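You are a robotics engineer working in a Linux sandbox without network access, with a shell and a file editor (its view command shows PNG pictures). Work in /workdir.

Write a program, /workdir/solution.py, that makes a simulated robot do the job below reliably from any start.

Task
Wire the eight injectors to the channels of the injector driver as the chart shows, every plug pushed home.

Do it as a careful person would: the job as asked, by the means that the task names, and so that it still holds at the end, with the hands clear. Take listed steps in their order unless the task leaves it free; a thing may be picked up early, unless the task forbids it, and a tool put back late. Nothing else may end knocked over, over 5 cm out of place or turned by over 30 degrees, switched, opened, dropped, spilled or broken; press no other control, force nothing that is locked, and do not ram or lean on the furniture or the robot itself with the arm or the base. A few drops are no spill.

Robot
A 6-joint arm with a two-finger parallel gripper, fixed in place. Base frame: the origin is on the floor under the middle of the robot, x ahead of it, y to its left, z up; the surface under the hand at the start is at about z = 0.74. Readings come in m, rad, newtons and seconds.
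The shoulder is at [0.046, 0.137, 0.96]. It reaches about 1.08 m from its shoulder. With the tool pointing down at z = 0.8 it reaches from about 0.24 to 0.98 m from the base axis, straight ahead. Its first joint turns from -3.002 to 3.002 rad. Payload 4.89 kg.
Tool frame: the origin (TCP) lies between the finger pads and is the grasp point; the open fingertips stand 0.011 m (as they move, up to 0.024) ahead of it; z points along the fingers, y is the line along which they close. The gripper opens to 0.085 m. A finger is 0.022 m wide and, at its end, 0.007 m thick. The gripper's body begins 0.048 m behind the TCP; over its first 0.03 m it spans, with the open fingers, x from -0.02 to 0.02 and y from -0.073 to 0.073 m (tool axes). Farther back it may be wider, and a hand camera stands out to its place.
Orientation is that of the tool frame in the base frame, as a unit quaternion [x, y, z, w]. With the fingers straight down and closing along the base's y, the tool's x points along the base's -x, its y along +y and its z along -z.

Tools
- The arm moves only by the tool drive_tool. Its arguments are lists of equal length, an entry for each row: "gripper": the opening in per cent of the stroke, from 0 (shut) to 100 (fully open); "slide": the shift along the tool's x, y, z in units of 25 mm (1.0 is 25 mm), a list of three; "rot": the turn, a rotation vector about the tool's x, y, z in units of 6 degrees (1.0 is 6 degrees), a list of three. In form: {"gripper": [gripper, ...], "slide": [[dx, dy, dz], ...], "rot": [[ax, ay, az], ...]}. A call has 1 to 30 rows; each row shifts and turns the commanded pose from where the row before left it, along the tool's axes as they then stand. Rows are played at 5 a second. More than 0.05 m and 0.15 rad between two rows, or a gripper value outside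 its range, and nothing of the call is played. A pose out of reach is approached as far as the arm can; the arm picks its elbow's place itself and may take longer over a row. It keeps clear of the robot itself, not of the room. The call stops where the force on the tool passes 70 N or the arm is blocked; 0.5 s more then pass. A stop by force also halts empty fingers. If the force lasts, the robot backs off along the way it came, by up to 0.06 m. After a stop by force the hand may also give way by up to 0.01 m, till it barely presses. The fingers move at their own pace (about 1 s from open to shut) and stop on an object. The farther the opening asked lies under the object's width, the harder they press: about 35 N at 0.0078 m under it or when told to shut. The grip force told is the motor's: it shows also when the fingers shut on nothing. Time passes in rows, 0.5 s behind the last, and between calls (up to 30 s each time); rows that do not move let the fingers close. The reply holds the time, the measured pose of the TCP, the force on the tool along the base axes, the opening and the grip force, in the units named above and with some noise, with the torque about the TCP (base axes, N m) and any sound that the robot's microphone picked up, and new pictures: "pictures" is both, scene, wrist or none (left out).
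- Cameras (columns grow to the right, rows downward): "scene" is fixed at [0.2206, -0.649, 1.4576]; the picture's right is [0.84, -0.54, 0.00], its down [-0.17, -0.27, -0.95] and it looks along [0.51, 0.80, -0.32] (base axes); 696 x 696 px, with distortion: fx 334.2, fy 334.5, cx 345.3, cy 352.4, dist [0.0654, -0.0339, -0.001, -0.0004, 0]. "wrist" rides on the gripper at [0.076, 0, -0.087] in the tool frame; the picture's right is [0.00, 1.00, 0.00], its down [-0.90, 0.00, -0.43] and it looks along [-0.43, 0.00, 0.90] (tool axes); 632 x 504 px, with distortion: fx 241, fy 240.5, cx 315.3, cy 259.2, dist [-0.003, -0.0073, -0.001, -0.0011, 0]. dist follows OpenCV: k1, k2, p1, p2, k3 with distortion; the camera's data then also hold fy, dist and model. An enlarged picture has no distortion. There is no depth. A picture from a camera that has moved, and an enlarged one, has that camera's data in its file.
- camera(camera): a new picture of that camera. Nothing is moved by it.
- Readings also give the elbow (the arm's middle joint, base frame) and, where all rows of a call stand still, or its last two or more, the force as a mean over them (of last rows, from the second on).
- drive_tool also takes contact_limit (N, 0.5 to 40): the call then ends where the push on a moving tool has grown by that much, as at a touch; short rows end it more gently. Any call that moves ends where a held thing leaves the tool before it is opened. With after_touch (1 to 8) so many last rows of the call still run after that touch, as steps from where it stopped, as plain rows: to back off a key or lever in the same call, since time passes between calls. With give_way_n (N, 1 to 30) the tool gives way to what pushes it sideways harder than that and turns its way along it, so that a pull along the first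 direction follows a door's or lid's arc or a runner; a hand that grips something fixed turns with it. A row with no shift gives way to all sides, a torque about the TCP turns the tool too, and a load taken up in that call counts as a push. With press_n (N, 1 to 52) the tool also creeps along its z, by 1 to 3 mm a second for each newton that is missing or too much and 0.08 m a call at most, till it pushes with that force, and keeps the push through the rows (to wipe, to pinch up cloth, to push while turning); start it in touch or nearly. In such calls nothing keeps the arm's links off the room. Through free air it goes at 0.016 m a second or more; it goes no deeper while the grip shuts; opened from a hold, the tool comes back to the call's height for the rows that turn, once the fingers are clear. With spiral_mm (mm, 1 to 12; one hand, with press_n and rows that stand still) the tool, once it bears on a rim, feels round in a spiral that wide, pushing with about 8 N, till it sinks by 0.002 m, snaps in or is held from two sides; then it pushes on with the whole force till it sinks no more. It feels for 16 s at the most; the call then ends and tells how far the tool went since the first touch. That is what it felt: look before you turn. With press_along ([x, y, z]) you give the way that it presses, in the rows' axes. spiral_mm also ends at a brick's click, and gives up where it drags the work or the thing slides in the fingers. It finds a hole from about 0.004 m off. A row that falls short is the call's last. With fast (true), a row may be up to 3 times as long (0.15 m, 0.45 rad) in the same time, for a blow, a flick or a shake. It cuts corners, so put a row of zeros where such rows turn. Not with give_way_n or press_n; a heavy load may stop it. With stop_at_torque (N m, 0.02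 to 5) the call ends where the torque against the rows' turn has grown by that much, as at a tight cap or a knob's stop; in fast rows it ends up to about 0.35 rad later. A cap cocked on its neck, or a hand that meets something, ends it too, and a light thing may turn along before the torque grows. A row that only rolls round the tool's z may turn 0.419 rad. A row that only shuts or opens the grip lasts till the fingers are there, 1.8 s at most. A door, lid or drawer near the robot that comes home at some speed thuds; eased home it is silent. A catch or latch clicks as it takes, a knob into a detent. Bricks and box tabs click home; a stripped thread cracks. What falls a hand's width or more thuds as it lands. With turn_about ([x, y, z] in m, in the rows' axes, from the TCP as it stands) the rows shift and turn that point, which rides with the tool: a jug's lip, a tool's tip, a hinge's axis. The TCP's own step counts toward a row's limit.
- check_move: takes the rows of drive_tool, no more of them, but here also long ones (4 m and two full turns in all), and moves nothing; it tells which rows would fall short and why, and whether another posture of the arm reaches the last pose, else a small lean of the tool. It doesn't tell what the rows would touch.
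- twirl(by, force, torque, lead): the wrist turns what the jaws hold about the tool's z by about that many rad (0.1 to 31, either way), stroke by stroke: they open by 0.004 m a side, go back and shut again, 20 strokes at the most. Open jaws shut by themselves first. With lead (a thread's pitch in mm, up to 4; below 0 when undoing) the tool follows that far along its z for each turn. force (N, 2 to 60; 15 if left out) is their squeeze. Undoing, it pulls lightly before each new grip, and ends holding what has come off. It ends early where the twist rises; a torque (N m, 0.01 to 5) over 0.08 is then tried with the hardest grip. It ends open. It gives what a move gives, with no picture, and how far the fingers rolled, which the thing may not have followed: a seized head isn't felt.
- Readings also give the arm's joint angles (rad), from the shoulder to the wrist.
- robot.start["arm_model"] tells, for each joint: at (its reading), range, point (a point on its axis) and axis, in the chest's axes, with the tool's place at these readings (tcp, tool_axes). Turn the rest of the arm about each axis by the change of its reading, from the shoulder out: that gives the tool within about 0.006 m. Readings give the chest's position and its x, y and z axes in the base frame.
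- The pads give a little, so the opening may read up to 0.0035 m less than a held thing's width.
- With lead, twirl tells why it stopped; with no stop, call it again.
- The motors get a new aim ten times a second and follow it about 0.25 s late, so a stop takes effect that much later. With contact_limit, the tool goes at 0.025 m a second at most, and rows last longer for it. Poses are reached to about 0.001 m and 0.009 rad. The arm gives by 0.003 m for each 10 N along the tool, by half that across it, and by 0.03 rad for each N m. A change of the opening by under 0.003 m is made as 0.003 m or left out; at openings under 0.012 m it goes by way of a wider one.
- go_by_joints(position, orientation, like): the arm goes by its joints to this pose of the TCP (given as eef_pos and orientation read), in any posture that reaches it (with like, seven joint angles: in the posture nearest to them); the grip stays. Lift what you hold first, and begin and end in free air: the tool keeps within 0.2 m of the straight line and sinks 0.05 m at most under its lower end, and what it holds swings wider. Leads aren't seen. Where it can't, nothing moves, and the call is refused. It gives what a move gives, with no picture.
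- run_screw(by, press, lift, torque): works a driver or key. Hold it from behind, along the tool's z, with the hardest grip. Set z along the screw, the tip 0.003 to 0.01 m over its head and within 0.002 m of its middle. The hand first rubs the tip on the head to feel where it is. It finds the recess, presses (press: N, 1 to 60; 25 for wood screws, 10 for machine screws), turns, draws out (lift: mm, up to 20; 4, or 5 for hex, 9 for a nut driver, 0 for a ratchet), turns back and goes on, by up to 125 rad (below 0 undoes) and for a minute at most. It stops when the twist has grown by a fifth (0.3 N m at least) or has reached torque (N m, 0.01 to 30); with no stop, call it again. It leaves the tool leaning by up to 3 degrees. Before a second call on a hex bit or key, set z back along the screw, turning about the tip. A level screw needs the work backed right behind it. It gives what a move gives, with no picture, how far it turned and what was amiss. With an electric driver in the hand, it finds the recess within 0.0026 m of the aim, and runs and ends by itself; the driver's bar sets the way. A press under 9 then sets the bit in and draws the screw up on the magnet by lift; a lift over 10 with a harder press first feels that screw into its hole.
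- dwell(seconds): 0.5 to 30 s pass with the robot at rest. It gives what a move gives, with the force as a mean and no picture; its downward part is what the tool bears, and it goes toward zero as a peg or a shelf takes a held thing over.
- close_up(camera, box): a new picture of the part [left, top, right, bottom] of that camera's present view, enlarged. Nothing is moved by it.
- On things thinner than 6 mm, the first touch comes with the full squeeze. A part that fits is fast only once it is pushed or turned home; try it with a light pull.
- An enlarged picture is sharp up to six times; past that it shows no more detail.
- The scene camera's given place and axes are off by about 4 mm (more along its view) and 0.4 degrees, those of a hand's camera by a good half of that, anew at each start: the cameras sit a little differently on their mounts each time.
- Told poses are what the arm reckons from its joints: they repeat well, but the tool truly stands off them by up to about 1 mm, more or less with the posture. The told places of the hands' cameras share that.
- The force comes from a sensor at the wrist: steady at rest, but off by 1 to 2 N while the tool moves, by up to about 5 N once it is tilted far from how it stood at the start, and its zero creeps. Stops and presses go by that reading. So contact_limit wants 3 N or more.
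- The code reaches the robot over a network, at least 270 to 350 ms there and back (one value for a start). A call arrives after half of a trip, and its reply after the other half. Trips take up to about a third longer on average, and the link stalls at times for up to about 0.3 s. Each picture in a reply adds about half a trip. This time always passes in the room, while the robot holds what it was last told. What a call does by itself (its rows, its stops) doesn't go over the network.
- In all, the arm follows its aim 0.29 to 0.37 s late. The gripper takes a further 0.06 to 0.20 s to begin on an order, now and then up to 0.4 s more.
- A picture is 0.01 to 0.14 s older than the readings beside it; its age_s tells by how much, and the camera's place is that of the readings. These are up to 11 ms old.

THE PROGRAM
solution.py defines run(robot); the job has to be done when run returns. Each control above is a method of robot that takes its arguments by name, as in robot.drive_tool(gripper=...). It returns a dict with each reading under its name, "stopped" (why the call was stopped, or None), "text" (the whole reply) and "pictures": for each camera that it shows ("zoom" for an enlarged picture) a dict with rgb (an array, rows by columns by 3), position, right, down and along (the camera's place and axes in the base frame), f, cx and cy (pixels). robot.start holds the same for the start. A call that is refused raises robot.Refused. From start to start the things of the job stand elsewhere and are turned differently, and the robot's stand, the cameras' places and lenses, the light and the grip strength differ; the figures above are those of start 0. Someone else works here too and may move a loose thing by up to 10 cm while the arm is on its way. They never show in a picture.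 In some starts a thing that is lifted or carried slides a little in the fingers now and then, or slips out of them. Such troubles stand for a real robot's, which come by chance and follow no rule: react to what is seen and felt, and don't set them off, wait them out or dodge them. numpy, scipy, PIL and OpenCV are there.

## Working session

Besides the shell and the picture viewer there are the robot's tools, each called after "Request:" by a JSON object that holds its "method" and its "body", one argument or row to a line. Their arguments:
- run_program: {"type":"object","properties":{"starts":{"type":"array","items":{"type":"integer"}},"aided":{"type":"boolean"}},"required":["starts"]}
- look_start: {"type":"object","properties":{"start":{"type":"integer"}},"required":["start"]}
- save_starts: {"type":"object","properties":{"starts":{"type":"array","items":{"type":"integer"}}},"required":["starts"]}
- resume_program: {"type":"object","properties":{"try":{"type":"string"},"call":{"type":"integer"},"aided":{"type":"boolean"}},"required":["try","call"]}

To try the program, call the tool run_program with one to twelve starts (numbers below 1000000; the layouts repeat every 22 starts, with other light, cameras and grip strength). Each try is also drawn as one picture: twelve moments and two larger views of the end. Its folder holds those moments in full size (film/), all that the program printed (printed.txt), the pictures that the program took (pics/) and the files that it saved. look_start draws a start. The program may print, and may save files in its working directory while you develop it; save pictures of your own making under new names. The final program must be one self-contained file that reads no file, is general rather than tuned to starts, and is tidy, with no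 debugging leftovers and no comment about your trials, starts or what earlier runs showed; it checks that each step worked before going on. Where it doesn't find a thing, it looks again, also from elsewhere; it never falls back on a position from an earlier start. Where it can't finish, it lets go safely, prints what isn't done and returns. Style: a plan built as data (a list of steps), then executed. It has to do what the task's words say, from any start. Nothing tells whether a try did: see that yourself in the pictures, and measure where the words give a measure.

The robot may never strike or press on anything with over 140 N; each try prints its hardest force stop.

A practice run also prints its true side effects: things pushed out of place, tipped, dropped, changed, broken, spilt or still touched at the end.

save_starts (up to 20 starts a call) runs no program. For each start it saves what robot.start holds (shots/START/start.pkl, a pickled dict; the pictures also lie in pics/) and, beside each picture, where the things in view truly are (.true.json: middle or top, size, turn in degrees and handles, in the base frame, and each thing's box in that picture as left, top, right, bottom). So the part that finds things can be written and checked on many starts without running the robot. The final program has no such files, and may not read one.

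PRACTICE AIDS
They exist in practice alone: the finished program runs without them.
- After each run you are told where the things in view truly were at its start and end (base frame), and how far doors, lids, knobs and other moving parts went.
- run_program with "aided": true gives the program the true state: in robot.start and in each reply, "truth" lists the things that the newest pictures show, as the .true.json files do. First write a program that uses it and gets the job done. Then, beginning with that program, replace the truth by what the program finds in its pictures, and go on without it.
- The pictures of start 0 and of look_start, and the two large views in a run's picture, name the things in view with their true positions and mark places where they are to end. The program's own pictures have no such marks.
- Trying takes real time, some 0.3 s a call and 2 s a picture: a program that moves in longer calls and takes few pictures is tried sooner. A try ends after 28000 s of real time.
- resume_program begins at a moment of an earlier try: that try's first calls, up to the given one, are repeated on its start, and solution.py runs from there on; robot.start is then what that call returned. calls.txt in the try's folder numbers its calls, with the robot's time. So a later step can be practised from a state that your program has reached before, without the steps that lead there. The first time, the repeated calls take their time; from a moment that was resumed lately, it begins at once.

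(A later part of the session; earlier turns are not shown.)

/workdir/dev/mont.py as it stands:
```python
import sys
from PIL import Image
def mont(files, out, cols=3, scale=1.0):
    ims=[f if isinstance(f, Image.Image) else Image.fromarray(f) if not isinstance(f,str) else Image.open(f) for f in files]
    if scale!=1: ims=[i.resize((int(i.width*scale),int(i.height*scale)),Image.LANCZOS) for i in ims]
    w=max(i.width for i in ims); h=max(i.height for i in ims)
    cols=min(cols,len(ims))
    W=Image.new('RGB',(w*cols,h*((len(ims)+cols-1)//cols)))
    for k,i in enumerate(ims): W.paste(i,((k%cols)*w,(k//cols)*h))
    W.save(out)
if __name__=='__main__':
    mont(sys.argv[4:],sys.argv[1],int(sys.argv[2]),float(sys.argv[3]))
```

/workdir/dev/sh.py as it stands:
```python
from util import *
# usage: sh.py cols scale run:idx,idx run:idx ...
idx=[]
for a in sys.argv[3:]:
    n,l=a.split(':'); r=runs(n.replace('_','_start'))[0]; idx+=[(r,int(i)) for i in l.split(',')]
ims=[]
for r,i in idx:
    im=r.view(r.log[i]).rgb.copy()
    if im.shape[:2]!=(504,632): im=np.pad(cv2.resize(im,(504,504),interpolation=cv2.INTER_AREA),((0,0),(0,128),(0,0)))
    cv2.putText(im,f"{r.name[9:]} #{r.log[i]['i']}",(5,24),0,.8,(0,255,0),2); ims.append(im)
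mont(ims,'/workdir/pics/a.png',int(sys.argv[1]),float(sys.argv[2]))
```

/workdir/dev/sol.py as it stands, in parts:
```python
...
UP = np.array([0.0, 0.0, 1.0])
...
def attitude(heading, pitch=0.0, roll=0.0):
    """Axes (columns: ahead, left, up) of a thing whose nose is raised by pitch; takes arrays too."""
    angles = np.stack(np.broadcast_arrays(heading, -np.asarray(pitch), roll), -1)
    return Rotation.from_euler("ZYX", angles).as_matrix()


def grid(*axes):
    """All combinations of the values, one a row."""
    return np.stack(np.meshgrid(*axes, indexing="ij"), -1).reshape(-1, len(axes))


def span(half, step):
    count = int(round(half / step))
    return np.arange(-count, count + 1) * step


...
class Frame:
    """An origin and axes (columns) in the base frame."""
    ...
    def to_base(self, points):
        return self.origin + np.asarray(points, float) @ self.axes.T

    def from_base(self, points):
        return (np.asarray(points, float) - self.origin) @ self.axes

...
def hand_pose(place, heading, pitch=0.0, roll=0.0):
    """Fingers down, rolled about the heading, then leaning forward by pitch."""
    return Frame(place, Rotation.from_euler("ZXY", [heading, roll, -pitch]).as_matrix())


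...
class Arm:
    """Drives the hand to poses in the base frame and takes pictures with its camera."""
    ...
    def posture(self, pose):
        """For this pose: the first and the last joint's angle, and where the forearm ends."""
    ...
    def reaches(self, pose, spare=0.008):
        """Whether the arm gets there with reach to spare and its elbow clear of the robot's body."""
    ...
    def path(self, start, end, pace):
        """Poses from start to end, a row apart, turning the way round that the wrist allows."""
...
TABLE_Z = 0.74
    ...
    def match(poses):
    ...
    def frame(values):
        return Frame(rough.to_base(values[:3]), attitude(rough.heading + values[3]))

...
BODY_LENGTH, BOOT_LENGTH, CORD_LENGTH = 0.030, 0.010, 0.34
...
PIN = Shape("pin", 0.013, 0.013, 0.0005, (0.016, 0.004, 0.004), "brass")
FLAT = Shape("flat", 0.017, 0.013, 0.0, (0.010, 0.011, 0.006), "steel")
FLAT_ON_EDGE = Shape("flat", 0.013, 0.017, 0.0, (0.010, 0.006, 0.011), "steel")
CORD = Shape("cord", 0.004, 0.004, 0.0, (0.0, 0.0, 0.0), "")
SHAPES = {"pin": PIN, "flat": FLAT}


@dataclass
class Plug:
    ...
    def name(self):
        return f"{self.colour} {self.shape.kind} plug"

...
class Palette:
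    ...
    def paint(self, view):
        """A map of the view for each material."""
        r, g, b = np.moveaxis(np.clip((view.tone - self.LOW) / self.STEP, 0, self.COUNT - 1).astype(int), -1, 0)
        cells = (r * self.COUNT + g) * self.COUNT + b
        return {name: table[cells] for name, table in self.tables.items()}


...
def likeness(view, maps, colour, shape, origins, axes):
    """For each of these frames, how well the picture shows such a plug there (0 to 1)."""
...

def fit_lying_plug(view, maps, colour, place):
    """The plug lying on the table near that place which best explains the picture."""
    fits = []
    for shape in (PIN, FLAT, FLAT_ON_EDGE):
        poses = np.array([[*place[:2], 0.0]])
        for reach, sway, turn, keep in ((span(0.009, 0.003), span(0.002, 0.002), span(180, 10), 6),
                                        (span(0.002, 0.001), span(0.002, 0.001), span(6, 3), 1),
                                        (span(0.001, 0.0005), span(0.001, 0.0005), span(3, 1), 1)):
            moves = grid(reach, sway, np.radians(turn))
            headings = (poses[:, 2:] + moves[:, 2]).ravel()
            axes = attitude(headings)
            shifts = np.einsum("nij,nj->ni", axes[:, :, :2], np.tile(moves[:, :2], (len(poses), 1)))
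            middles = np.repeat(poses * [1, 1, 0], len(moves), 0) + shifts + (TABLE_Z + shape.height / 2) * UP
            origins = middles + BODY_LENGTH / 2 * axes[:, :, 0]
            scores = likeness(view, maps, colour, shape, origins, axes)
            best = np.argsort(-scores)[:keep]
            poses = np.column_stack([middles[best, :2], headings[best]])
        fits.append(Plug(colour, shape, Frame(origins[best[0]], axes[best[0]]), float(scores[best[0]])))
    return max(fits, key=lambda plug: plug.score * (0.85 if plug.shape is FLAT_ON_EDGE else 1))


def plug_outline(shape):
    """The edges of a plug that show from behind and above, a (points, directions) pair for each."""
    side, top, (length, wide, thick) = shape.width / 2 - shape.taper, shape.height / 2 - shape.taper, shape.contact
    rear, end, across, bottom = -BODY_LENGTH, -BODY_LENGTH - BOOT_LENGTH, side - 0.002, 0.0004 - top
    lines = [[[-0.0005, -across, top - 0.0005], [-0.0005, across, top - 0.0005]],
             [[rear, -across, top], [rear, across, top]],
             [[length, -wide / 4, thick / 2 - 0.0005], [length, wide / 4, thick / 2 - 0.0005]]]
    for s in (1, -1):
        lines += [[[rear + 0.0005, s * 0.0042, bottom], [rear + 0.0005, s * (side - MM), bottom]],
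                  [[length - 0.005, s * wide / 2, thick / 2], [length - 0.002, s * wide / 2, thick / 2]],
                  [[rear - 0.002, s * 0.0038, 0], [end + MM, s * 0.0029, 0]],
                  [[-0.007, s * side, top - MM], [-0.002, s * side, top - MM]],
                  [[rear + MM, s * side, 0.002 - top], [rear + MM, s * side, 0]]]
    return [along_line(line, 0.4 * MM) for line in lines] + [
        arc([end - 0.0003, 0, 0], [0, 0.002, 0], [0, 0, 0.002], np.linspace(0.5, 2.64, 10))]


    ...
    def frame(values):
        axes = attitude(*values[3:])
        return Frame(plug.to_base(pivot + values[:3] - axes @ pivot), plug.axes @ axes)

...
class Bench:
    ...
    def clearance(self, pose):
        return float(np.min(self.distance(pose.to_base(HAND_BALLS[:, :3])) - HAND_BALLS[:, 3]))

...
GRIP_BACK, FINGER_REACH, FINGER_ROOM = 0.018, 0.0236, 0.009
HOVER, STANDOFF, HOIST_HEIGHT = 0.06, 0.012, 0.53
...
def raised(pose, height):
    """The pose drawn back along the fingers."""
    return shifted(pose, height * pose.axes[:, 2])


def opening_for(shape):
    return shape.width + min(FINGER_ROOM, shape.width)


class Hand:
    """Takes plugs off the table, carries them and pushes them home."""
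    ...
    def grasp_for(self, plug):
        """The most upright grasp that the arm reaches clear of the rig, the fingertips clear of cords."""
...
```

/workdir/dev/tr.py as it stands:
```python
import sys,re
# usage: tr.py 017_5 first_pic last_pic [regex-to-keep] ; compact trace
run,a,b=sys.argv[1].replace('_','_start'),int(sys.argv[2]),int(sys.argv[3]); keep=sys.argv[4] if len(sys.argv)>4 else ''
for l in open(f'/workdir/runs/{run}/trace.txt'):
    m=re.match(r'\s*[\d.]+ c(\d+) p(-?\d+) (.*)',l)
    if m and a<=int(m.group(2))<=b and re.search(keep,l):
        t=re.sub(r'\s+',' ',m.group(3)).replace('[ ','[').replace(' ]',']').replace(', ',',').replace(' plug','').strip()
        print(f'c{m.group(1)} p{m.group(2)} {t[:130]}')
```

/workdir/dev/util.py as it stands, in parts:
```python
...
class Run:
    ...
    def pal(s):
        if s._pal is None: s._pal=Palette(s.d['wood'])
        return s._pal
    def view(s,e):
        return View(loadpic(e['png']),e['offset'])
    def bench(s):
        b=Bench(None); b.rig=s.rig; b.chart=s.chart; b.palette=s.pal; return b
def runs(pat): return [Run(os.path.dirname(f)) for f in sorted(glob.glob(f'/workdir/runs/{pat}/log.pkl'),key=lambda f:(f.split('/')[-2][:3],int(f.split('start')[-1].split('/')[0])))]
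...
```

View /workdir/pics/a.png

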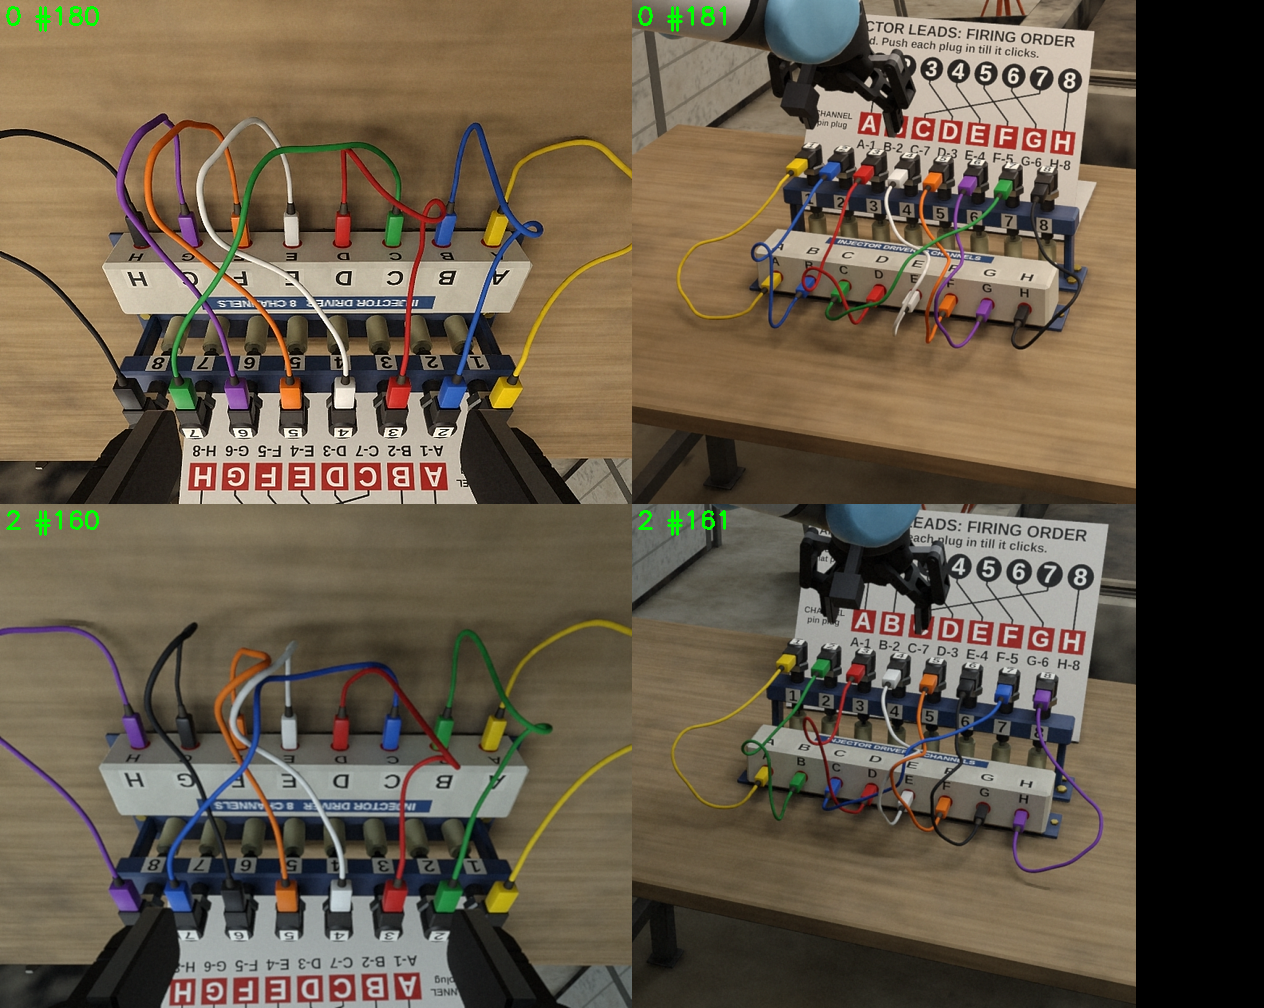

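```bash
cd /workdir && cat > dev/t_hoist.py <<'E'
import re,sys,glob
for f in sorted(glob.glob(f'/workdir/runs/{sys.argv[1]}*/trace.txt')):
    L=[re.match(r'\s*([\d.]+) c(\d+) p(-?\d+) (.*)',l) for l in open(f)]; L=[(int(m.group(3)),m.group(4).strip()) for m in L if m]
    print(f.split('/')[-2]); step=''
    for i,(p,t) in enumerate(L):
        if t.startswith('STEP'): step=t[-1]
        m=re.match(r'grip (\w+) (\w+) plug True (\[.*\]) (-?\d+)',t)
        if not m: continue
        nxt=[]; how=None; end=None
        for q,u in L[i+1:]:
            if re.match(r'grip .* True',u): break
            if u.startswith('mv hoist_to'): how='hoist'; end=re.search(r'\[.*?\] -?\d+',u).group(0)
            if u.startswith('mv draw_to'): how='draw'; end=re.search(r'\[.*?\] -?\d+',u).group(0)
            s=re.match(r'saw (\w+) (\w+) plug (EDGE)? *(\[.*\]) (-?\d+) ([\d.]+)',u)
            if s and s.group(1)==m.group(1) and float(s.group(6))>0.35 and s.group(2) not in [n[0] for n in nxt]: nxt.append((s.group(2),s.group(3) or '',eval(s.group(4))[:2],int(s.group(5)),q))
        if how and (len(sys.argv)<3 or how==sys.argv[2]): print(f'  p{p}',step,how,m.group(1),m.group(2),eval(m.group(3))[:2],m.group(4),'->',eval(end.split(']')[0]+']')[:2],end.split(']')[1],'|',*[f'{a}{b} {c} {d} #{e}' for a,b,c,d,e in nxt])
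E
python3 dev/t_hoist.py 017 hoist
```

```text
017_start0
  p24 E hoist white pin [-164, -276] 62 -> [-133, -84]  0 | flat [-82, -118] -28 #27
  p38 F hoist orange pin [-22, -69] 0 -> [-112, -149]  0 | flat [-74, -193] -24 #41
  p53 G hoist purple pin [60, -304] 77 -> [-132, -176]  0 | flat [-87, -218] -30 #56
  p93 C hoist green pin [140, 299] -89 -> [-112, 138]  0 | flat [-68, 150] 15 #96
  p110 B hoist yellow flat [95, 276] -79 -> [-113, 275]  0 | pin [-92, 257] 8 #112 flat [-104, 277] -12 #113
  p118 B hoist blue pin [-26, 324] -108 -> [-92, 184]  0 | flat [-196, 227] 82 #121
  p133 A hoist yellow cord [-134, 252] 6 -> [-113, 331]  0 | flat [-75, 317] -39 #135 pin [-75, 346] 14 #136
  p140 A hoist yellow cord [-114, 334] 18 -> [-132, 251]  0 | flat [-94, 227] -47 #142 pin [-90, 255] 5 #143
  p147 A hoist yellow cord [-130, 252] 5 -> [-91, 310]  0 | flat [-66, 275] -55 #149 pin [-51, 313] -1 #150
  p154 A hoist yellow flat [-67, 280] -55 -> [-133, 332]  0 | pin [-140, 246] -3 #156 flat [-125, 333] -10 #157
  p161 A hoist yellow flat [-132, 332] -5 -> [-92, 331]  0 | pin [-107, 243] -3 #164 flat [-83, 333] -11 #165
  p169 A hoist yellow pin [-113, 243] -2 -> [-132, 301]  0 | flat [-47, 273] 1 #172
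017_start1
  p25 E hoist white pin [-123, -215] 78 -> [-112, -84]  0 | flat [-197, -212] -84 #28
  p39 F hoist orange pin [-22, -69] 0 -> [-112, -150]  0 | flat [-82, -181] -27 #42
  p68 G hoist black pin [201, -287] 86 -> [-112, -184]  0 | flat [-136, -284] -59 #71
  p92 H hoist purple pin [176, -211] 106 -> [-111, -232]  0 | flat [-203, -347] -86 #95
  p105 C hoist blue pin [-21, 269] -78 -> [-114, 140]  0 | flat [-55, 147] 7 #108
  p124 B hoist green flat [191, 279] -76 -> [-111, 275]  0 | flat [-103, 275] -12 #126 pin [-140, 163] -36 #127
  p134 B hoist yellow flat [138, 240] -121 -> [-92, 304]  0 | flat [-82, 308] -42 #136 pin [-163, 280] -38 #137
017_start13
  p22 E hoist orange pin [-111, -160] 82 -> [-132, -83]  0 | flat [-58, -127] -45 #25
  p35 F hoist white pin [-93, -325] 92 -> [-113, -139]  0 | flat [-47, -132] -4 #38
  p62 G hoist black flat [171, -294] 63 -> [-112, -276]  0 |
  p78 G hoist purple pin [49, -296] 118 -> [-113, -186]  0 | flat [-176, -310] -82 #81
  p109 H hoist blue pin [-24, 259] -65 -> [-132, -232]  0 | flat [-79, -224] -74 #112
017_start2
  p74 G hoist black pin [190, -281] 72 -> [-112, -184]  0 | flat [-56, -176] -9 #77
  p92 H hoist purple pin [61, -274] 102 -> [-111, -231]  0 | flat [-57, -227] -6 #95
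  p128 B hoist green pin [161, 299] -105 -> [-112, 185]  0 | flat [-146, 304] 65 #131
  p141 A hoist yellow pin [69, 298] -106 -> [-113, 241]  0 | flat [-55, 237] 12 #144
017_start3
  p14 D hoist red pin [-91, 141] -57 -> [-132, 91]  0 |
  p26 D hoist red pin [-22, 23] 0 -> [-112, 103]  0 | flat [-59, 127] 31 #29
  p53 F hoist orange pin [-22, -69] 0 -> [-112, -150]  0 | flat [-94, -196] -34 #56
  p78 G hoist black flat [193, -305] 61 -> [-133, -265]  0 | flat [-124, -269] 13 #80 pin [8, -599] 178 #96
  p98 G hoist purple flat [119, -249] 118 -> [-133, -265]  0 | flat [-127, -272] 22 #100 pin [-184, -181] 49 #101
  p117 G hoist purple pin [-188, -184] 50 -> [-112, -175]  0 | flat [-86, -222] -22 #120
  p131 H hoist black cord [-148, -250] -26 -> [-133, -221]  0 | flat [-176, -152] 101 #133 pin [-91, -220] 0 #134
  p139 H hoist black pin [-98, -220] -3 -> [-133, -222]  0 | flat [-38, -191] 42 #142
  p161 B hoist yellow pin [61, 309] -102 -> [-112, 214]  0 | flat [-61, 200] 16 #164
017_start4
  p11 D hoist red pin [-148, 165] -58 -> [-92, 93]  0 | flat [-58, 109] 12 #14
  p27 E hoist orange pin [-104, -186] 86 -> [-133, -83]  0 |
  p39 E hoist orange pin [-22, -23] 0 -> [-112, -103]  0 | flat [-87, -127] -25 #42
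  p65 F hoist black pin [130, -322] 80 -> [-112, -129]  0 |
  p66 F hoist black pin [-22, -69] 0 -> [-112, -149]  0 | flat [-45, -47] 47 #69
  p71 F hoist black pin [-22, -69] 0 -> [-113, -150]  0 | flat [-200, -235] -79 #74
  p90 G hoist purple flat [68, -279] 69 -> [-133, -265]  0 | flat [-129, -267] 7 #92
  p97 G hoist white pin [-94, -314] 180 -> [-92, -195]  0 | flat [-96, -250] -39 #100
  p143 H hoist purple cord [-165, -270] 6 -> [-113, -420]  0 | pin [-92, -363] 16 #145 flat [-73, -421] 32 #146
  p151 H hoist purple pin [-97, -365] 14 -> [-133, -221]  0 |
  p163 H hoist purple pin [-23, -161] 0 -> [-113, -241]  0 | pin [-28, -165] -7 #167 flat [-190, -242] -77 #168
  p173 H hoist purple pin [-29, -167] -7 -> [-113, -231]  0 | pin [-54, -165] -2 #177
  p183 H hoist purple pin [-58, -164] -3 -> [-112, -232]  0 | pin [-77, -221] -26 #187 flat [-184, -344] -32 #188
  p193 H hoist purple pin [-82, -219] -25 -> [-112, -270]  0 | flat [-58, -236] 40 #196
017_start5
  p22 E hoist white pin [-161, -274] 61 -> [-133, -84]  0 |
  p36 E hoist orange pin [-95, -82] 18 -> [-132, -133]  0 | pin [-91, -86] 4 #40
  p54 E hoist purple pin [61, -320] 89 -> [-112, -143]  0 |
017_start9
  p9 D hoist red pin [-92, 243] -98 -> [-133, 82]  0 | flat [-59, 98] 12 #12
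  p22 E hoist white pin [-109, -221] 62 -> [-111, -82]  0 | flat [-58, -101] -13 #25
  p36 F hoist orange pin [-22, -70] 0 -> [-112, -149]  0 | flat [-87, -183] -27 #39
  p134 G hoist purple pin [64, -272] 99 -> [-113, -186]  0 | flat [-66, -193] -16 #137
  p169 C hoist blue pin [-14, 270] -89 -> [-112, 159]  0 | flat [-133, 286] 64 #172
  p197 A hoist green pin [144, 291] -84 -> [-112, 231]  0 | flat [-71, 280] 24 #200
```

```bash
cd /workdir && python3 dev/t_hoist.py 017 draw
```

```text
017_start0
  p11 D draw red pin [-150, 195] -108 -> [-77, 23]  0 | flat [-72, 141] 36 #14
  p37 F draw orange pin [-70, -226] 70 -> [-77, -69]  0 |
  p72 H draw black pin [143, -269] 79 -> [-78, -161]  0 | flat [5, -255] 2 #75
017_start1
  p12 D draw red pin [-146, 149] -94 -> [-78, 23]  0 | flat [-69, 125] 32 #15
  p38 F draw orange pin [-17, -255] 72 -> [-78, -70]  0 |
  p139 B draw yellow pin [-168, 286] -39 -> [-77, 115]  0 | flat [-77, 289] 38 #142
017_start13
  p9 D draw red pin [-125, 236] -62 -> [-77, 23]  0 | flat [-78, 232] 57 #12
  p126 C draw yellow pin [68, 261] -89 -> [-78, 69]  0 | flat [17, 217] 14 #129
  p156 B draw green pin [200, 276] -81 -> [-78, 115]  0 | flat [18, 284] 21 #159
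017_start2
  p11 D draw red pin [-156, 189] -74 -> [-77, 23]  0 | flat [-103, 163] 52 #14
  p24 E draw white pin [-112, -159] 87 -> [-78, -23]  0 | flat [-53, -142] -25 #27
  p45 F draw orange pin [-47, -253] 90 -> [-78, -69]  0 | flat [-15, -224] -25 #48
  p113 C draw blue pin [-73, 197] -95 -> [-78, 69]  0 | flat [-29, 173] 14 #116
017_start3
  p39 E draw white pin [-151, -172] 71 -> [-78, -23]  0 | flat [-85, -171] -43 #42
  p52 F draw orange pin [-76, -282] 86 -> [-78, -69]  0 |
  p151 C draw blue pin [-117, 263] -93 -> [-78, 68]  0 | flat [-56, 232] 38 #154
  p175 A draw green pin [164, 319] -115 -> [-78, 162]  0 | flat [39, 278] 2 #178
017_start4
  p104 G draw white cord [-127, -223] -40 -> [-93, -215]  0 | flat [-45, -232] -21 #106
017_start5
  p9 D draw red pin [-184, 256] -115 -> [-78, 23]  0 | flat [-83, 142] 42 #12
  p29 E draw orange pin [-101, -219] 76 -> [-78, -23]  0 | flat [-61, -192] -14 #33 pin [-94, -80] 19 #34
017_start9
  p35 F draw orange pin [-17, -280] 83 -> [-78, -69]  0 |
  p157 H draw black pin [157, -262] 59 -> [-78, -161]  0 | flat [-8, -301] -21 #161
  p182 B draw yellow pin [66, 282] -85 -> [-78, 115]  0 | flat [-6, 235] 9 #185
```

```bash
cd /workdir && grep -n "SETBACK\|chose" runs/017_start9/trace.txt | cut -c1-140; python3 dev/tr.py 017_9 44 72 'saw (black|purple).* 0\.[5-9]|trace|grip|mv|chose' | head -30
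```

```text
9:  19.8 c15 p8  chose red pin plug hoist [-130.   83.    0.]
45: 107.3 c60 p21  chose white pin plug hoist [-110.  -83.    0.]
82: 204.7 c106 p34  chose orange pin plug draw [-110. -139.    0.]
148: 370.4 c188 p65  chose black flat plug hoist [-110. -275.    0.]
151: 381.6 c193 p66 SETBACK the grip did not close on the black flat plug
171: 402.8 c220 p88  chose black flat plug hoist [-110. -275.    0.]
174: 413.9 c225 p89 SETBACK the grip did not close on the black flat plug
194: 436.2 c252 p111  chose black flat plug hoist [-110. -275.    0.]
196: 448.6 c257 p112 SETBACK the grip did not close on the black flat plug
215: 469.4 c283 p133  chose purple pin plug hoist [-110. -185.    0.]
261: 574.8 c340 p156  chose black pin plug draw [-110. -231.    0.]
296: 664.1 c384 p168  chose blue pin plug hoist [-110.  159.    0.]
333: 767.5 c430 p181  chose yellow pin plug draw [-110.  185.    0.]
368: 854.8 c476 p196  chose green pin plug hoist [-110.  231.    0.]
c173 p52 saw purple pin [66,-265,6] 100 0.9
c174 p53 saw purple flat [110,-264,6] 103 0.93
c175 p54 trace purple [0.144 0.086] touches
c182 p60 saw black flat [202,-280,6] 58 0.91
c183 p61 saw black pin [165,-259,6] 61 0.86
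c184 p62 trace black [0.053 0.238] touches
c188 p65 chose black flat hoist [-110. -275. 0.]
c190 p66 saw black flat [200,-281,6] 60 0.92
c193 p66 mv grip [186,-280,34] 63 F [0.5,-0.6,3.0] w 0.0
c193 p66 SETBACK the grip did not close on the black flat
```

```bash
cd /workdir && python3 - <<'E'
import sys; sys.path.insert(0,'dev')
from util import *
import pickle
r=runs('017_start9')[0]; b=r.bench()
class Rb: start=pickle.load(open('shots/9/start.pkl','rb'))
b.arm=Arm(Rb); h=Hand(b)
e=r.log[66]; p=Plug('black',FLAT,Frame(*e['plug'][:2]),1)
g=h.grasp_for(p); print(Rotation.from_matrix(g.axes).as_euler('ZXY',degrees=True), p.frame.from_base(g.origin)*1e3, g.origin-b.arm.shoulder, np.degrees(p.frame.heading))
side=opening_for(FLAT)/2
for y in (-side-.0066,-side,-.0085,.0085,side,side+.0066): print(y, (p.frame.from_base(g.to_base([[-.011,y,-FINGER_REACH],[.011,y,-FINGER_REACH]]))*1e3+[0,0,6.5]).round(1).tolist())
print(b.arm.reaches(g), np.linalg.norm(b.arm.posture(g)[2]), b.clearance(g))
for pitch,roll in grid([-8,0,6,14,22],[-12,-8,-4,0,4,8,12]):
    q=hand_pose(p.frame.to_base([-GRIP_BACK,0,0.022]),p.frame.heading,np.radians(pitch),np.radians(roll)); print(pitch,roll,round(np.linalg.norm(b.arm.posture(q)[2]),3),round(np.linalg.norm(b.arm.posture(raised(q,HOVER))[2]),3),round(b.clearance(q),3), end=' | ' if roll<12 else '\n')
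E
python3 dev/sh.py 2 0.8 017_9:62,66,67,89
```

```text
[105. -28.  -6.] [-20.9926  13.3673  25.1403] [ 0.9793  0.2346 -0.1883] 105.00000000000001
-0.0196 [[-29.5, -15.5, 19.1], [-7.6, -14.4, 21.1]]
-0.013000000000000001 [[-29.5, -9.7, 16.0], [-7.6, -8.6, 18.0]]
-0.0085 [[-29.5, -5.7, 13.9], [-7.6, -4.6, 15.9]]
0.0085 [[-29.5, 9.3, 5.9], [-7.6, 10.4, 7.9]]
0.013000000000000001 [[-29.5, 13.3, 3.8], [-7.6, 14.4, 5.8]]
0.0196 [[-29.5, 19.1, 0.7], [-7.6, 20.2, 2.7]]
True 0.7957871064972531 0.03294874634630928
-8 -12 0.864 0.855 0.03 | -8 -8 0.879 0.875 0.032 | -8 -4 0.896 0.896 0.034 | -8 0 0.912 0.918 0.037 | -8 4 0.93 0.939 0.04 | -8 8 0.947 0.961 0.043 | -8 12 0.965 0.983 0.048
0 -12 0.863 0.854 0.038 | 0 -8 0.879 0.875 0.04 | 0 -4 0.896 0.896 0.042 | 0 0 0.913 0.918 0.045 | 0 4 0.93 0.94 0.048 | 0 8 0.948 0.963 0.051 | 0 12 0.967 0.985 0.055
6 -12 0.864 0.856 0.044 | 6 -8 0.88 0.876 0.046 | 6 -4 0.897 0.898 0.049 | 6 0 0.914 0.919 0.051 | 6 4 0.931 0.942 0.054 | 6 8 0.949 0.964 0.057 | 6 12 0.968 0.986 0.06
14 -12 0.867 0.86 0.053 | 14 -8 0.883 0.88 0.055 | 14 -4 0.899 0.901 0.057 | 14 0 0.916 0.922 0.059 | 14 4 0.933 0.944 0.062 | 14 8 0.951 0.966 0.063 | 14 12 0.969 0.988 0.062
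22 -12 0.872 0.866 0.058 | 22 -8 0.887 0.885 0.06 | 22 -4 0.903 0.906 0.061 | 22 0 0.919 0.926 0.063 | 22 4 0.936 0.947 0.063 | 22 8 0.953 0.968 0.062 | 22 12 0.97 0.989 0.062
```

```bash
cd /workdir && ls shots/0 shots/0/pics; python3 - <<'E'
import json,pickle,numpy as np
for f in ('scene','wrist'):
    t=json.load(open(f'shots/9/pics/000_{f}.true.json')); t=t if isinstance(t,list) else t.get('things',t)
    print([ (x.get('name')) for x in t]); print(t[0])
for k in range(22):
    s=pickle.load(open(f'shots/{k}/start.pkl','rb')); print(k,np.round(np.array(s['arm_model']['point'][0])+s['chest position'],3),end='; ')
E
```

```text
shots/0:
pics
start.pkl

shots/0/pics:
000_scene.json
000_scene.png
000_scene.true.json
000_wrist.json
000_wrist.png
000_wrist.true.json
['red injector lead', 'red pin plug', 'red flat plug', 'blue injector lead', 'blue pin plug', 'blue flat plug', 'yellow injector lead', 'yellow pin plug', 'yellow flat plug', 'green injector lead', 'green pin plug', 'green flat plug', 'white injector lead', 'white pin plug', 'white flat plug', 'orange injector lead']
{'name': 'red injector lead', 'centre': [0.428, 0.502, 0.743], 'corners': [[0.462, 0.421, 0.746], [0.496, 0.446, 0.746], [0.394, 0.566, 0.742], [0.374, 0.55, 0.742]], 'top_z': 0.746, 'box': [281, 338, 324, 351]}
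['red injector lead', 'red pin plug', 'red flat plug', 'blue injector lead', 'blue pin plug', 'blue flat plug', 'yellow injector lead', 'yellow pin plug', 'yellow flat plug', 'green injector lead', 'green pin plug', 'green flat plug', 'white injector lead', 'white pin plug', 'white flat plug', 'orange injector lead']
{'name': 'red injector lead', 'centre': [0.428, 0.502, 0.743], 'corners': [[0.462, 0.421, 0.746], [0.496, 0.446, 0.746], [0.394, 0.566, 0.742], [0.374, 0.55, 0.742]], 'top_z': 0.746, 'box': [324, 290, 396, 339]}
0 [0.06 0.   0.96]; 1 [0.06 0.   0.96]; 2 [0.06 0.   0.96]; 3 [0.06 0.   0.96]; 4 [0.06 0.   0.96]; 5 [0.06 0.   0.96]; 6 [ 0.06 -0.    0.96]; 7 [0.06 0.   0.96]; 8 [0.06 0.   0.96]; 9 [0.06 0.   0.96]; 10 [0.06 0.   0.96]; 11 [ 0.06 -0.    0.96]; 12 [0.06 0.   0.96]; 13 [0.06 0.   0.96]; 14 [0.06 0.   0.96]; 15 [0.06 0.   0.96]; 16 [ 0.06 -0.    0.96]; 17 [0.06 0.   0.96]; 18 [0.06 0.   0.96]; 19 [ 0.06 -0.    0.96]; 20 [0.06 0.   0.96]; 21 [0.06 0.   0.96]; 
```

```bash
cd /workdir && ls runs | sed 's/_start/ /' | awk '{a[$1]=a[$1]" "$2} END{for(k in a) print k":"a[k]}' | sort; ls runs/013_start0 runs/012_start0 2>/dev/null | head -20; cat dev/t_route.py
```

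```text
003: 0
004: 0
005: 0
006: 0
007: 0
008: 10 13 15 8
009: 10 13 3 4 7 9
010: 9
011: 9
012: 10 9
013: 0
014: 0 10 4
015: 0 10 13
016: 0 10 13 4
017: 0 1 13 2 3 4 5 9
runs/013_start0:
calls.txt
film
film.png
log.pkl
pics
printed.txt
solution.py
from util import *
r=runs('016_start13')[0]
class Rb: start=pickle.load(open('/workdir/shots/13/start.pkl','rb'))
arm=Arm(Rb); b=r.bench(); b.arm=arm; h=Hand(b)
pl=Plug('purple',PIN,Frame(b.rig.to_base([39,-278,6])*0+b.rig.to_base(np.array([39,-278,6])*MM),attitude(b.rig.heading+np.radians(121))),1); h.plug=pl
g=h.grasp_for(pl); top=arm.aim=arm.nearest_reached(shifted(g,0.5*UP),60); c=h.round_corner(0.5,60)[0]; s=arm.nearest_reached(shifted(h.laying_pose([-.13,-.275]),.4*UP),60)
for a,z in ((top,c),(c,s)):
    for f in (arm.route,):
        print([(round(np.linalg.norm(arm.posture(p)[2])*1e3),float(round(arm.posture(p)[1],2))) for p in f(a,z,.03)])
print(b.rig.from_base(top.origin),b.rig.from_base(c.origin),np.degrees(np.arccos([top.axes[2,2],c.axes[2,2],s.axes[2,2]])))
```

```bash
cd /workdir && grep -h SETBACK runs/017_start*/trace.txt | awk '{$1="";$2="";print}' | sed 's/ plug//' | paste -sd';' | cut -c1-2500; echo; python3 dev/tr.py 017_2 100 101 'adv|held|socket|mv|SET'; echo; python3 dev/tr.py 017_5 23 24 'adv|held|socket|mv|SET|FORC'; echo;  python3 dev/tr.py 017_4 152 152 'adv|held|socket|mv|SET|FORC'
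```

```text
  p161 SETBACK no pin came free;  p146 SETBACK the yellow flat is not where it was;  p154 SETBACK the yellow flat has shifted in the fingers;  p161 SETBACK the yellow flat is not where it was;  p168 SETBACK the yellow flat is not where it was;  p134 SETBACK the yellow flat has shifted in the fingers;  p191 SETBACK no loose lead was found;  p221 SETBACK no loose lead was found;  p251 SETBACK no loose lead was found;  p281 SETBACK no loose lead was found;  p32 SETBACK the white flat has shifted in the fingers;  p53 SETBACK the orange flat missed its socket;  p100 SETBACK the purple flat missed its socket;  p149 SETBACK the yellow flat has shifted in the fingers;  p116 SETBACK there is no room for the fingers at the purple pin;  p125 SETBACK there is no room for the fingers at the purple pin;  p134 SETBACK there is no room for the fingers at the purple pin;  p164 SETBACK the arm did not arrive: stopped in row 6: the force on the tool passed its limit at 70 N (the readings are from after the stop); the commanded pose is now the measured one;  p174 SETBACK the purple pin did not click;  p184 SETBACK the purple pin did not click;  p200 SETBACK the grip did not close on the purple flat;  p23 SETBACK the white pin did not click;  p30 SETBACK the orange pin missed its socket;  p37 SETBACK the orange pin missed its socket;  p55 SETBACK the purple pin missed its socket;  p66 SETBACK the grip did not close on the black flat;  p89 SETBACK the grip did not close on the black flat;  p112 SETBACK the grip did not close on the black flat

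c295 p100 socket flat [-0.6 0.1 0.1] 0.57
c295 p100 held flat [17.5 0. -25.1] tip [-0. 0.2 0.7] [0. 1.4 -0.3] 0.74
c296 p100 adv -13.0 [-12.4 -0.8 0.2] [-1.1 0.6 1.] 16.8
c297 p100 adv -5.0 [-7.8 -0.1 0.2] [-10.5 1.1 3.6] 16.8
c298 p100 adv -2.0 [-5.8 -0.1 0.] [-12.6 1.8 3.1] 16.8
c299 p100 mv enter [63,-161,168] -1 F [-9.4,0.5,1.5] w 16.8 stopped in row 3: it sank and bears again,or is held from two sides;
c299 p100 SETBACK the purple flat missed its socket
c301 p101 mv lay_down [-65,-300,60] 0 F [-0.3,0.3,0.9] w 16.8
c302 p101 mv lay_down [-61,-301,35] 0 F [-1.0,0.7,1.4] w 16.8
c305 p101 mv climb [-64,-301,211] 0 F [-0.8,0.9,1.0] w 34.8

c68 p23 socket pin [-0.1 -0.1 -0.8] 0.86
c68 p23 held pin [17.6 -0. -24.9] tip [1.6 0.1 -0.6] [0.7 1.1 -0.] 0.89
c69 p23 adv -19.0 [-18.6 -0.5 0.1] [0.1 -0.5 -0.1] 12.7
c70 p23 adv -11.0 [-12.1 -0. 0.2] [-3.1 -0.5 1.] 12.7
c71 p23 adv -8.0 [-10.9 -0.1 -0.] [-7.2 0. 2.1] 12.7
c71 p23 FORCED SHOVE
c72 p23 adv -2.0 [-6.1 0. 0.1] [-10.6 -0.1 2.6] 12.7
c73 p23 mv take_from_behind [-28,-23,52] -1 F [-0.0,-0.4,0.1] w 22.0
c74 p23 adv -7.0 [-5.8 -0.2 0.3] [0.2 -0.6 0.2] 22.0
c75 p23 mv take_from_behind [-50,-23,47] -1 F [0.1,-0.5,0.0] w 7.6
c76 p23 adv 7.0 [-5.3 -0.3 -2.2] [-36.3 -0. 4.9] 7.6
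c77 p23 adv 10.2 [-5.1 -0.1 -2.4] [-46.1 -1.2 6.4] 8.0
c78 p23 adv 13.4 [-4.8 -0.2 -2.9] [-57. -0.7 8.4] 8.0
c79 p23 adv 16.6 [-4.6 -0.1 -3.] [-65.1 -0.7 12.1] 8.0
c80 p23 adv -3.6 [-4.5 0.3 -1.3] [-6.7 0.1 0.3] 8.0
c80 p23 SETBACK the white pin did not click
c82 p24 mv lay_down [-87,-64,59] 0 F [0.5,-0.1,-0.3] w 0.0 stopped in row 5: the held thing left the tool; the commanded pose is
c85 p24 mv climb [-90,-163,210] 0 F [0.3,-0.0,-0.2] w 30.8

c444 p152 socket pin [0. -0.4 -0.2] 0.91
c444 p152 held pin [18. 0. -24.8] tip [5.1 -0.6 -2.3] [-0.1 -1.1 -0.8] 0.74
c445 p152 adv -19.0 [-19.1 -0.2 0.] [-0.5 0.9 -0.4] 12.8
c446 p152 adv -11.0 [-12. -0.5 -0.9] [-3.3 0.2 -0.8] 12.8
c447 p152 adv -8.0 [-9.3 -0.1 -2.2] [-3.6 0.5 -3.5] 12.8
c448 p152 adv 7.0 [-1. -0.1 -1.9] [-22.8 1.1 -1.5] 12.8
c449 p152 adv 10.2 [3.8 0. -2.4] [-19.1 0.1 -3.4] 12.8 heard: snap
c450 p152 adv 4.8 [4.1 -0.1 -2.4] [-3.3 1.2 -5.2] 12.8
c453 p152 mv climb [-40,-300,210] 0 F [-0.1,0.4,0.1] w 22.0
```

```bash
cd /workdir && cat > dev/t_press.py <<'E'
import re,sys,glob,numpy as np
for f in sorted(glob.glob(f'/workdir/runs/{sys.argv[1]}*/trace.txt')):
    out={'pin':[],'flat':[]}; cur=None
    for l in open(f):
        m=re.search(r'held (pin|flat)',l)
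        if m: cur=[]; out[m.group(1)].append(cur)
        if 'FORCED' in l: cur.append('F')
        if 'mv take_from_behind' in l and 'S' not in cur: cur.append('S')
        if 'mv enter' in l: cur.append('@')
        m=re.search(r'adv (\S+) \[(.*?)\] \[(.*?)\] (\S+)(.*)',l)
        if m and cur is not None and (not cur or not cur[-1].endswith('*')):
            d=float(m.group(1)); p=[float(v) for v in m.group(2).split()]; F=[float(v) for v in m.group(3).split()]
            if F[0]<-9 or 'snap' in l: cur.append(f"{p[0]:.0f}:{-F[0]:.0f}/{F[2]:.0f}"+('*' if 'snap' in l else ''))
    print(f.split('/')[-2])
    for k in out: print('  ',k,' | '.join(' '.join(c) for c in out[k]))
E
python3 dev/t_press.py 017
```

```text
017_start0
   pin -0:21/4* | 0:22/5* | -0:23/4* | -1:24/7* | -1:26/8* | -0:21/6* | -1:26/8* | 0:23/5* | 0:21/7*
   flat 1:20/2* | 1:18/3* | -5:10/4 1:22/5* | -5:10/2 0:21/3* | -5:10/1 1:20/5* | -5:10/2 1:20/2* | -5:9/2 1:20/3* | 2:16/2*
017_start1
   pin -0:23/7* | -0:24/5 2:24/4* | -0:22/4* | -0:23/6* | -0:25/4* | -0:23/4* | -1:21/7* | -0:22/4 1:26/5*
   flat -5:10/2 1:19/2* | 1:18/2* | -5:10/-1 1:20/2* | 2:17/1* | -8:15/1 @ 2:17/0* | -5:10/-1 1:20/1* | 
017_start13
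   pin 0:23/4* | F -5:12/4 S -0:24/5* | 0:21/4* | -0:21/6* | -0:22/5* | -0:20/4* | 0:20/4*
   flat 1:18/-0* | F S -1:25/1* | 0:20/2* | 0:20/2* | 1:17/2* |  | -5:9/0 0:20/1* | 1:17/2*
017_start2
   pin 1:20/5* | F -5:10/2 S -0:22/4* | 0:20/4* | 1:17/4* | -1:24/6* | -11:10/3 -0:25/8* | 1:19/4* | 0:20/5*
   flat 2:18/3* |  | F S -0:24/2* | -7:19/3 @ | 2:17/3* | -4:9/2 1:18/4* | -8:10/4 -6:13/3 @ | -5:10/0 1:20/3* | -1:25/3 -1:33/4 3:33/4 5:35/1* | 2:17/3* |  | -6:15/3 @ -1:16/4 -0:23/5 4:25/4*
017_start3
   pin -1:23/7* | -1:26/6* | -0:22/6* | -0:22/6* | -1:23/4* | -0:22/6* | -0:20/5* | -1:23/8* | -1:22/7* | -2:26/7 -1:31/8*
   flat 1:20/3* | 1:20/3* | 1:18/3* | 2:19/2* | -6:12/2 @ 1:16/3* | 0:20/3* | 1:20/3* | -5:10/2 1:20/2*
017_start4
   pin -0:23/6* | -0:19/3* | 0:22/6* | -0:23/3* | 1:22/3* | -0:23/3* | -0:21/6* | -1:23/-2 4:19/-3* | -1:24/-1 1:27/-0 4:27/1 S | -2:30/-8 5:20/-7 S | -3:30/1 1:29/2 4:27/0 S -1:24/4 2:24/4 4:26/3 | 0:19/3*
   flat -5:10/1 1:18/3* | -5:11/0 1:21/2* | 1:21/2* | 1:18/-0*
017_start5
   pin -0:22/5* | F -6:11/3 S -5:36/5 -5:46/6 -5:57/8 -5:65/12 | -27:24/11 -21:36/14 @ | -30:40/20 -30:62/24 @ | -30:32/4 -27:46/5 @
   flat 1:20/3*
017_start9
   pin 0:21/4* | -1:22/4* | -0:23/3* | -0:23/4* | -0:21/3* | 0:17/2* | -0:20/4* | 0:20/4* | 0:21/5*
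   flat 0:19/3* | 0:20/2* | -5:10/2 0:19/3* | 0:18/2* | -1:25/2 -1:33/3 5:26/2* | -5:9/1 1:18/3* | 2:16/2* | 1:19/2*
```

```bash
cd /workdir && cp -r src src_v17 && python3 - <<'E'
import re
p='src/40_plugs.py'; s=open(p).read()
a=s.index('def fit_lying_plug'); b=s.index('def plug_outline')
s=s[:a]+'''def fit_lying_plug(view, maps, colour, place):
    """The plug lying on the table near that place which best explains the picture."""
    fits = []
    for shape, pitch, odds in WAYS_TO_LIE:
        poses = np.array([[*place[:2], 0.0]])
        height = TABLE_Z + (shape.height + BODY_LENGTH * abs(np.sin(pitch))) / 2
        for reach, sway, turn, keep in ((span(0.009, 0.003), span(0.002, 0.002), span(180, 10), 6),
                                        (span(0.002, 0.001), span(0.002, 0.001), span(6, 3), 1),
                                        (span(0.001, 0.0005), span(0.001, 0.0005), span(3, 1), 1)):
            moves = grid(reach, sway, np.radians(turn))
            headings = (poses[:, 2:] + moves[:, 2]).ravel()
            shifts = np.einsum("nij,nj->ni", attitude(headings)[:, :, :2], np.tile(moves[:, :2], (len(poses), 1)))
            middles = np.repeat(poses * [1, 1, 0], len(moves), 0) + shifts + height * UP
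            axes = attitude(headings, pitch)
            origins = middles + BODY_LENGTH / 2 * axes[:, :, 0]
            scores = likeness(view, maps, colour, shape, origins, axes)
            best = np.argsort(-scores)[:keep]
            poses = np.column_stack([middles[best, :2], headings[best]])
        plug = Plug(colour, shape, Frame(origins[best[0]], axes[best[0]]), float(scores[best[0]]))
        fits.append((odds * plug.score, plug))
    return max(fits, key=lambda fit: fit[0])[1]


'''+s[b:]
s=s.replace('''SHAPES = {"pin": PIN, "flat": FLAT}
''','''SHAPES = {"pin": PIN, "flat": FLAT}
WAYS_TO_LIE = ((PIN, 0.0, 1.0), (FLAT, 0.0, 1.0), (FLAT_ON_EDGE, 0.0, 0.85),
               (PIN, -0.22, 0.8), (PIN, 0.22, 0.8), (FLAT, -0.22, 0.8), (FLAT, 0.22, 0.8))
''')
open(p,'w').write(s)
E
dev/build.sh dev/hooks.py dev/full3.py; cat > dev/t_tilt.py <<'E'
from util import *
import sol
W=sol.WAYS_TO_LIE
n=0
for r in runs(sys.argv[1]):
    for e in r.log:
        if e['who'][0]=='examine' and 'plug' in e and e['plug'][2]>0.12:
            v=r.view(e); m=r.pal.paint(v); t=time.time(); p=fit_lying_plug(v,m,e['colour'],np.array(e['points'])); n+=1
            if p.frame.pitch!=0 or 0.25<p.score<0.55:
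                print(r.name[4:],e['i'],e['colour'],e['kind'],'EDGE' if e['edge'] else '',round(e['plug'][2],2),'->',p.shape.kind,round(p.score,2),round(np.degrees(p.frame.pitch)),(r.rig.from_base(p.middle)*1e3).round()[:2],'pick' if 'pick' in e['who'] else '')
print(n,time.time()-t)
E
cd dev && python3 t_tilt.py '017*' | sed 's/start//' | paste -sd';' | sed 's/  */ /g'
```

```text
0 140 yellow pin 0.52 -> pin 0.73 -13 [-75. 345.] pick;0 161 yellow flat 0.66 -> flat 0.9 -13 [-126. 332.] pick;0 176 yellow flat 0.54 -> flat 0.69 -13 [-48. 272.] pick;1 137 yellow pin 0.55 -> pin 0.55 0 [-163. 280.] ;1 146 yellow flat 0.38 -> flat 0.7 -13 [-80. 292.] pick;1 153 yellow flat 0.44 -> flat 0.75 -13 [-80. 292.] pick;1 157 yellow flat 0.53 -> flat 0.69 -13 [-51. 252.] ;1 161 yellow flat 0.37 -> flat 0.54 -13 [-52. 254.] pick;1 164 yellow flat 0.5 -> flat 0.71 -13 [-51. 251.] ;1 168 yellow flat 0.37 -> flat 0.54 -13 [-52. 253.] pick;2 63 black pin 0.35 -> pin 0.35 0 [ 133. -373.] ;2 78 black pin 0.34 -> pin 0.34 0 [ 112. -389.] ;3 83 black pin 0.32 -> pin 0.32 0 [ 130. -378.] ;3 96 black pin 0.4 -> pin 0.4 0 [ 8. -599.] ;3 115 black pin 0.39 -> pin 0.39 0 [ 14. -599.] ;3 124 purple flat 0.65 -> flat 0.93 -13 [ -87. -222.] pick;4 56 black flat 0.38 -> flat 0.38 0 [ 124. -379.] ;4 61 black flat 0.29 -> flat 0.29 0 [ 322. -469.] ;4 71 black pin 0.34 -> pin 0.34 0 [ 108. -347.] ;5 43 white flat 0.53 -> flat 0.53 0 [-52. -89.] ;5 47 black flat 0.33 -> flat 0.33 0 [ 124. -371.] ;9 46 black flat 0.34 -> flat 0.34 0 [ 130. -377.] ;9 69 black flat 0.35 -> flat 0.35 0 [ 130. -376.] ;9 92 black flat 0.35 -> flat 0.35 0 [ 129. -376.] ;9 115 black flat 0.34 -> flat 0.34 0 [ 127. -378.] ;9 144 black flat 0.33 -> flat 0.33 0 [ 127. -375.] ;9 160 black pin 0.33 -> pin 0.33 0 [ 107. -433.] ;13 48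 black flat 0.33 -> flat 0.33 0 [ 131. -372.] ;13 64 black pin 0.33 -> pin 0.33 0 [ 129. -371.] ;13 88 black flat 0.34 -> flat 0.34 0 [ 130. -371.] ;13 95 black flat 0.32 -> flat 0.32 0 [ 248. -402.] ;13 101 black flat 0.28 -> flat 0.36 13 [ 83. -531.] ;13 102 black flat 0.29 -> flat 0.29 0 [ 90. -225.] ;13 103 black pin 0.36 -> pin 0.36 0 [ 9. -600.] ;13 121 black pin 0.37 -> pin 0.37 0 [131. 375.] ;13 144 black flat 0.34 -> flat 0.34 0 [129. 377.] ;13 151 black flat 0.34 -> flat 0.34 0 [328. 467.] ;13 166 black flat 0.34 -> flat 0.34 0 [131. 375.] ;13 171 black flat 0.34 -> flat 0.34 0 [331. 467.] ;13 176 black flat 0.31 -> flat 0.31 0 [ 91. 537.] ;13 177 black flat 0.27 -> flat 0.27 0 [ 87. 219.] ;13 179 black flat 0.32 -> flat 0.32 0 [ 128. -372.] ;13 183 black flat 0.32 -> flat 0.32 0 [ 244. -401.] ;13 188 black flat 0.26 -> flat 0.34 13 [ 83. -534.] ;13 189 black flat 0.36 -> flat 0.36 0 [ 16. -601.] ;13 190 black flat 0.25 -> flat 0.25 0 [ 88. -218.] ;13 196 black flat 0.33 -> flat 0.33 0 [130. 377.] ;13 201 black pin 0.34 -> pin 0.34 0 [329. 465.] ;13 204 black flat 0.25 -> flat 0.33 13 [ 81. 534.] ;13 206 black flat 0.28 -> flat 0.28 0 [ 85. 220.] ;13 209 black pin 0.34 -> pin 0.34 0 [ 131. -372.] ;13 214 black flat 0.32 -> flat 0.32 0 [ 248. -403.] ;13 218 black pin 0.27 -> flat 0.35 13 [ 83. -536.] ;13 219 black flat 0.27 -> flat 0.27 0 [ 90. -225.] ;13 220 black pin 0.34 -> pin 0.34 0 [ 10. -601.] ;13 227 black flat 0.34 -> flat 0.34 0 [132. 377.] ;13 232 black flat 0.35 -> flat 0.35 0 [331. 467.] ;13 236 black pin 0.28 -> pin 0.28 0 [ 87. 220.] ;13 237 black pin 0.3 -> pin 0.3 0 [ 91. 535.] ;13 239 black flat 0.32 -> flat 0.32 0 [ 133. -372.] ;13 243 black flat 0.31 -> flat 0.31 0 [ 249. -402.] ;13 248 black pin 0.26 -> flat 0.35 13 [ 85. -535.] ;13 249 black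 flat 0.34 -> flat 0.34 0 [ 17. -600.] ;13 250 black pin 0.27 -> pin 0.27 0 [ 85. -217.] ;13 256 black flat 0.33 -> flat 0.33 0 [130. 377.] ;13 261 black flat 0.35 -> flat 0.35 0 [330. 467.] ;13 264 black pin 0.28 -> pin 0.28 0 [ 84. 221.] ;13 265 black flat 0.26 -> pin 0.33 13 [ 81. 537.] ;13 269 black pin 0.34 -> pin 0.34 0 [ 131. -372.] ;13 273 black flat 0.31 -> flat 0.31 0 [ 246. -403.] ;13 278 black flat 0.29 -> flat 0.29 0 [ 90. -224.] ;13 279 black flat 0.26 -> flat 0.36 13 [ 84. -536.] ;13 280 black flat 0.34 -> flat 0.34 0 [ 16. -601.] ;486 0.09388971328735352
```

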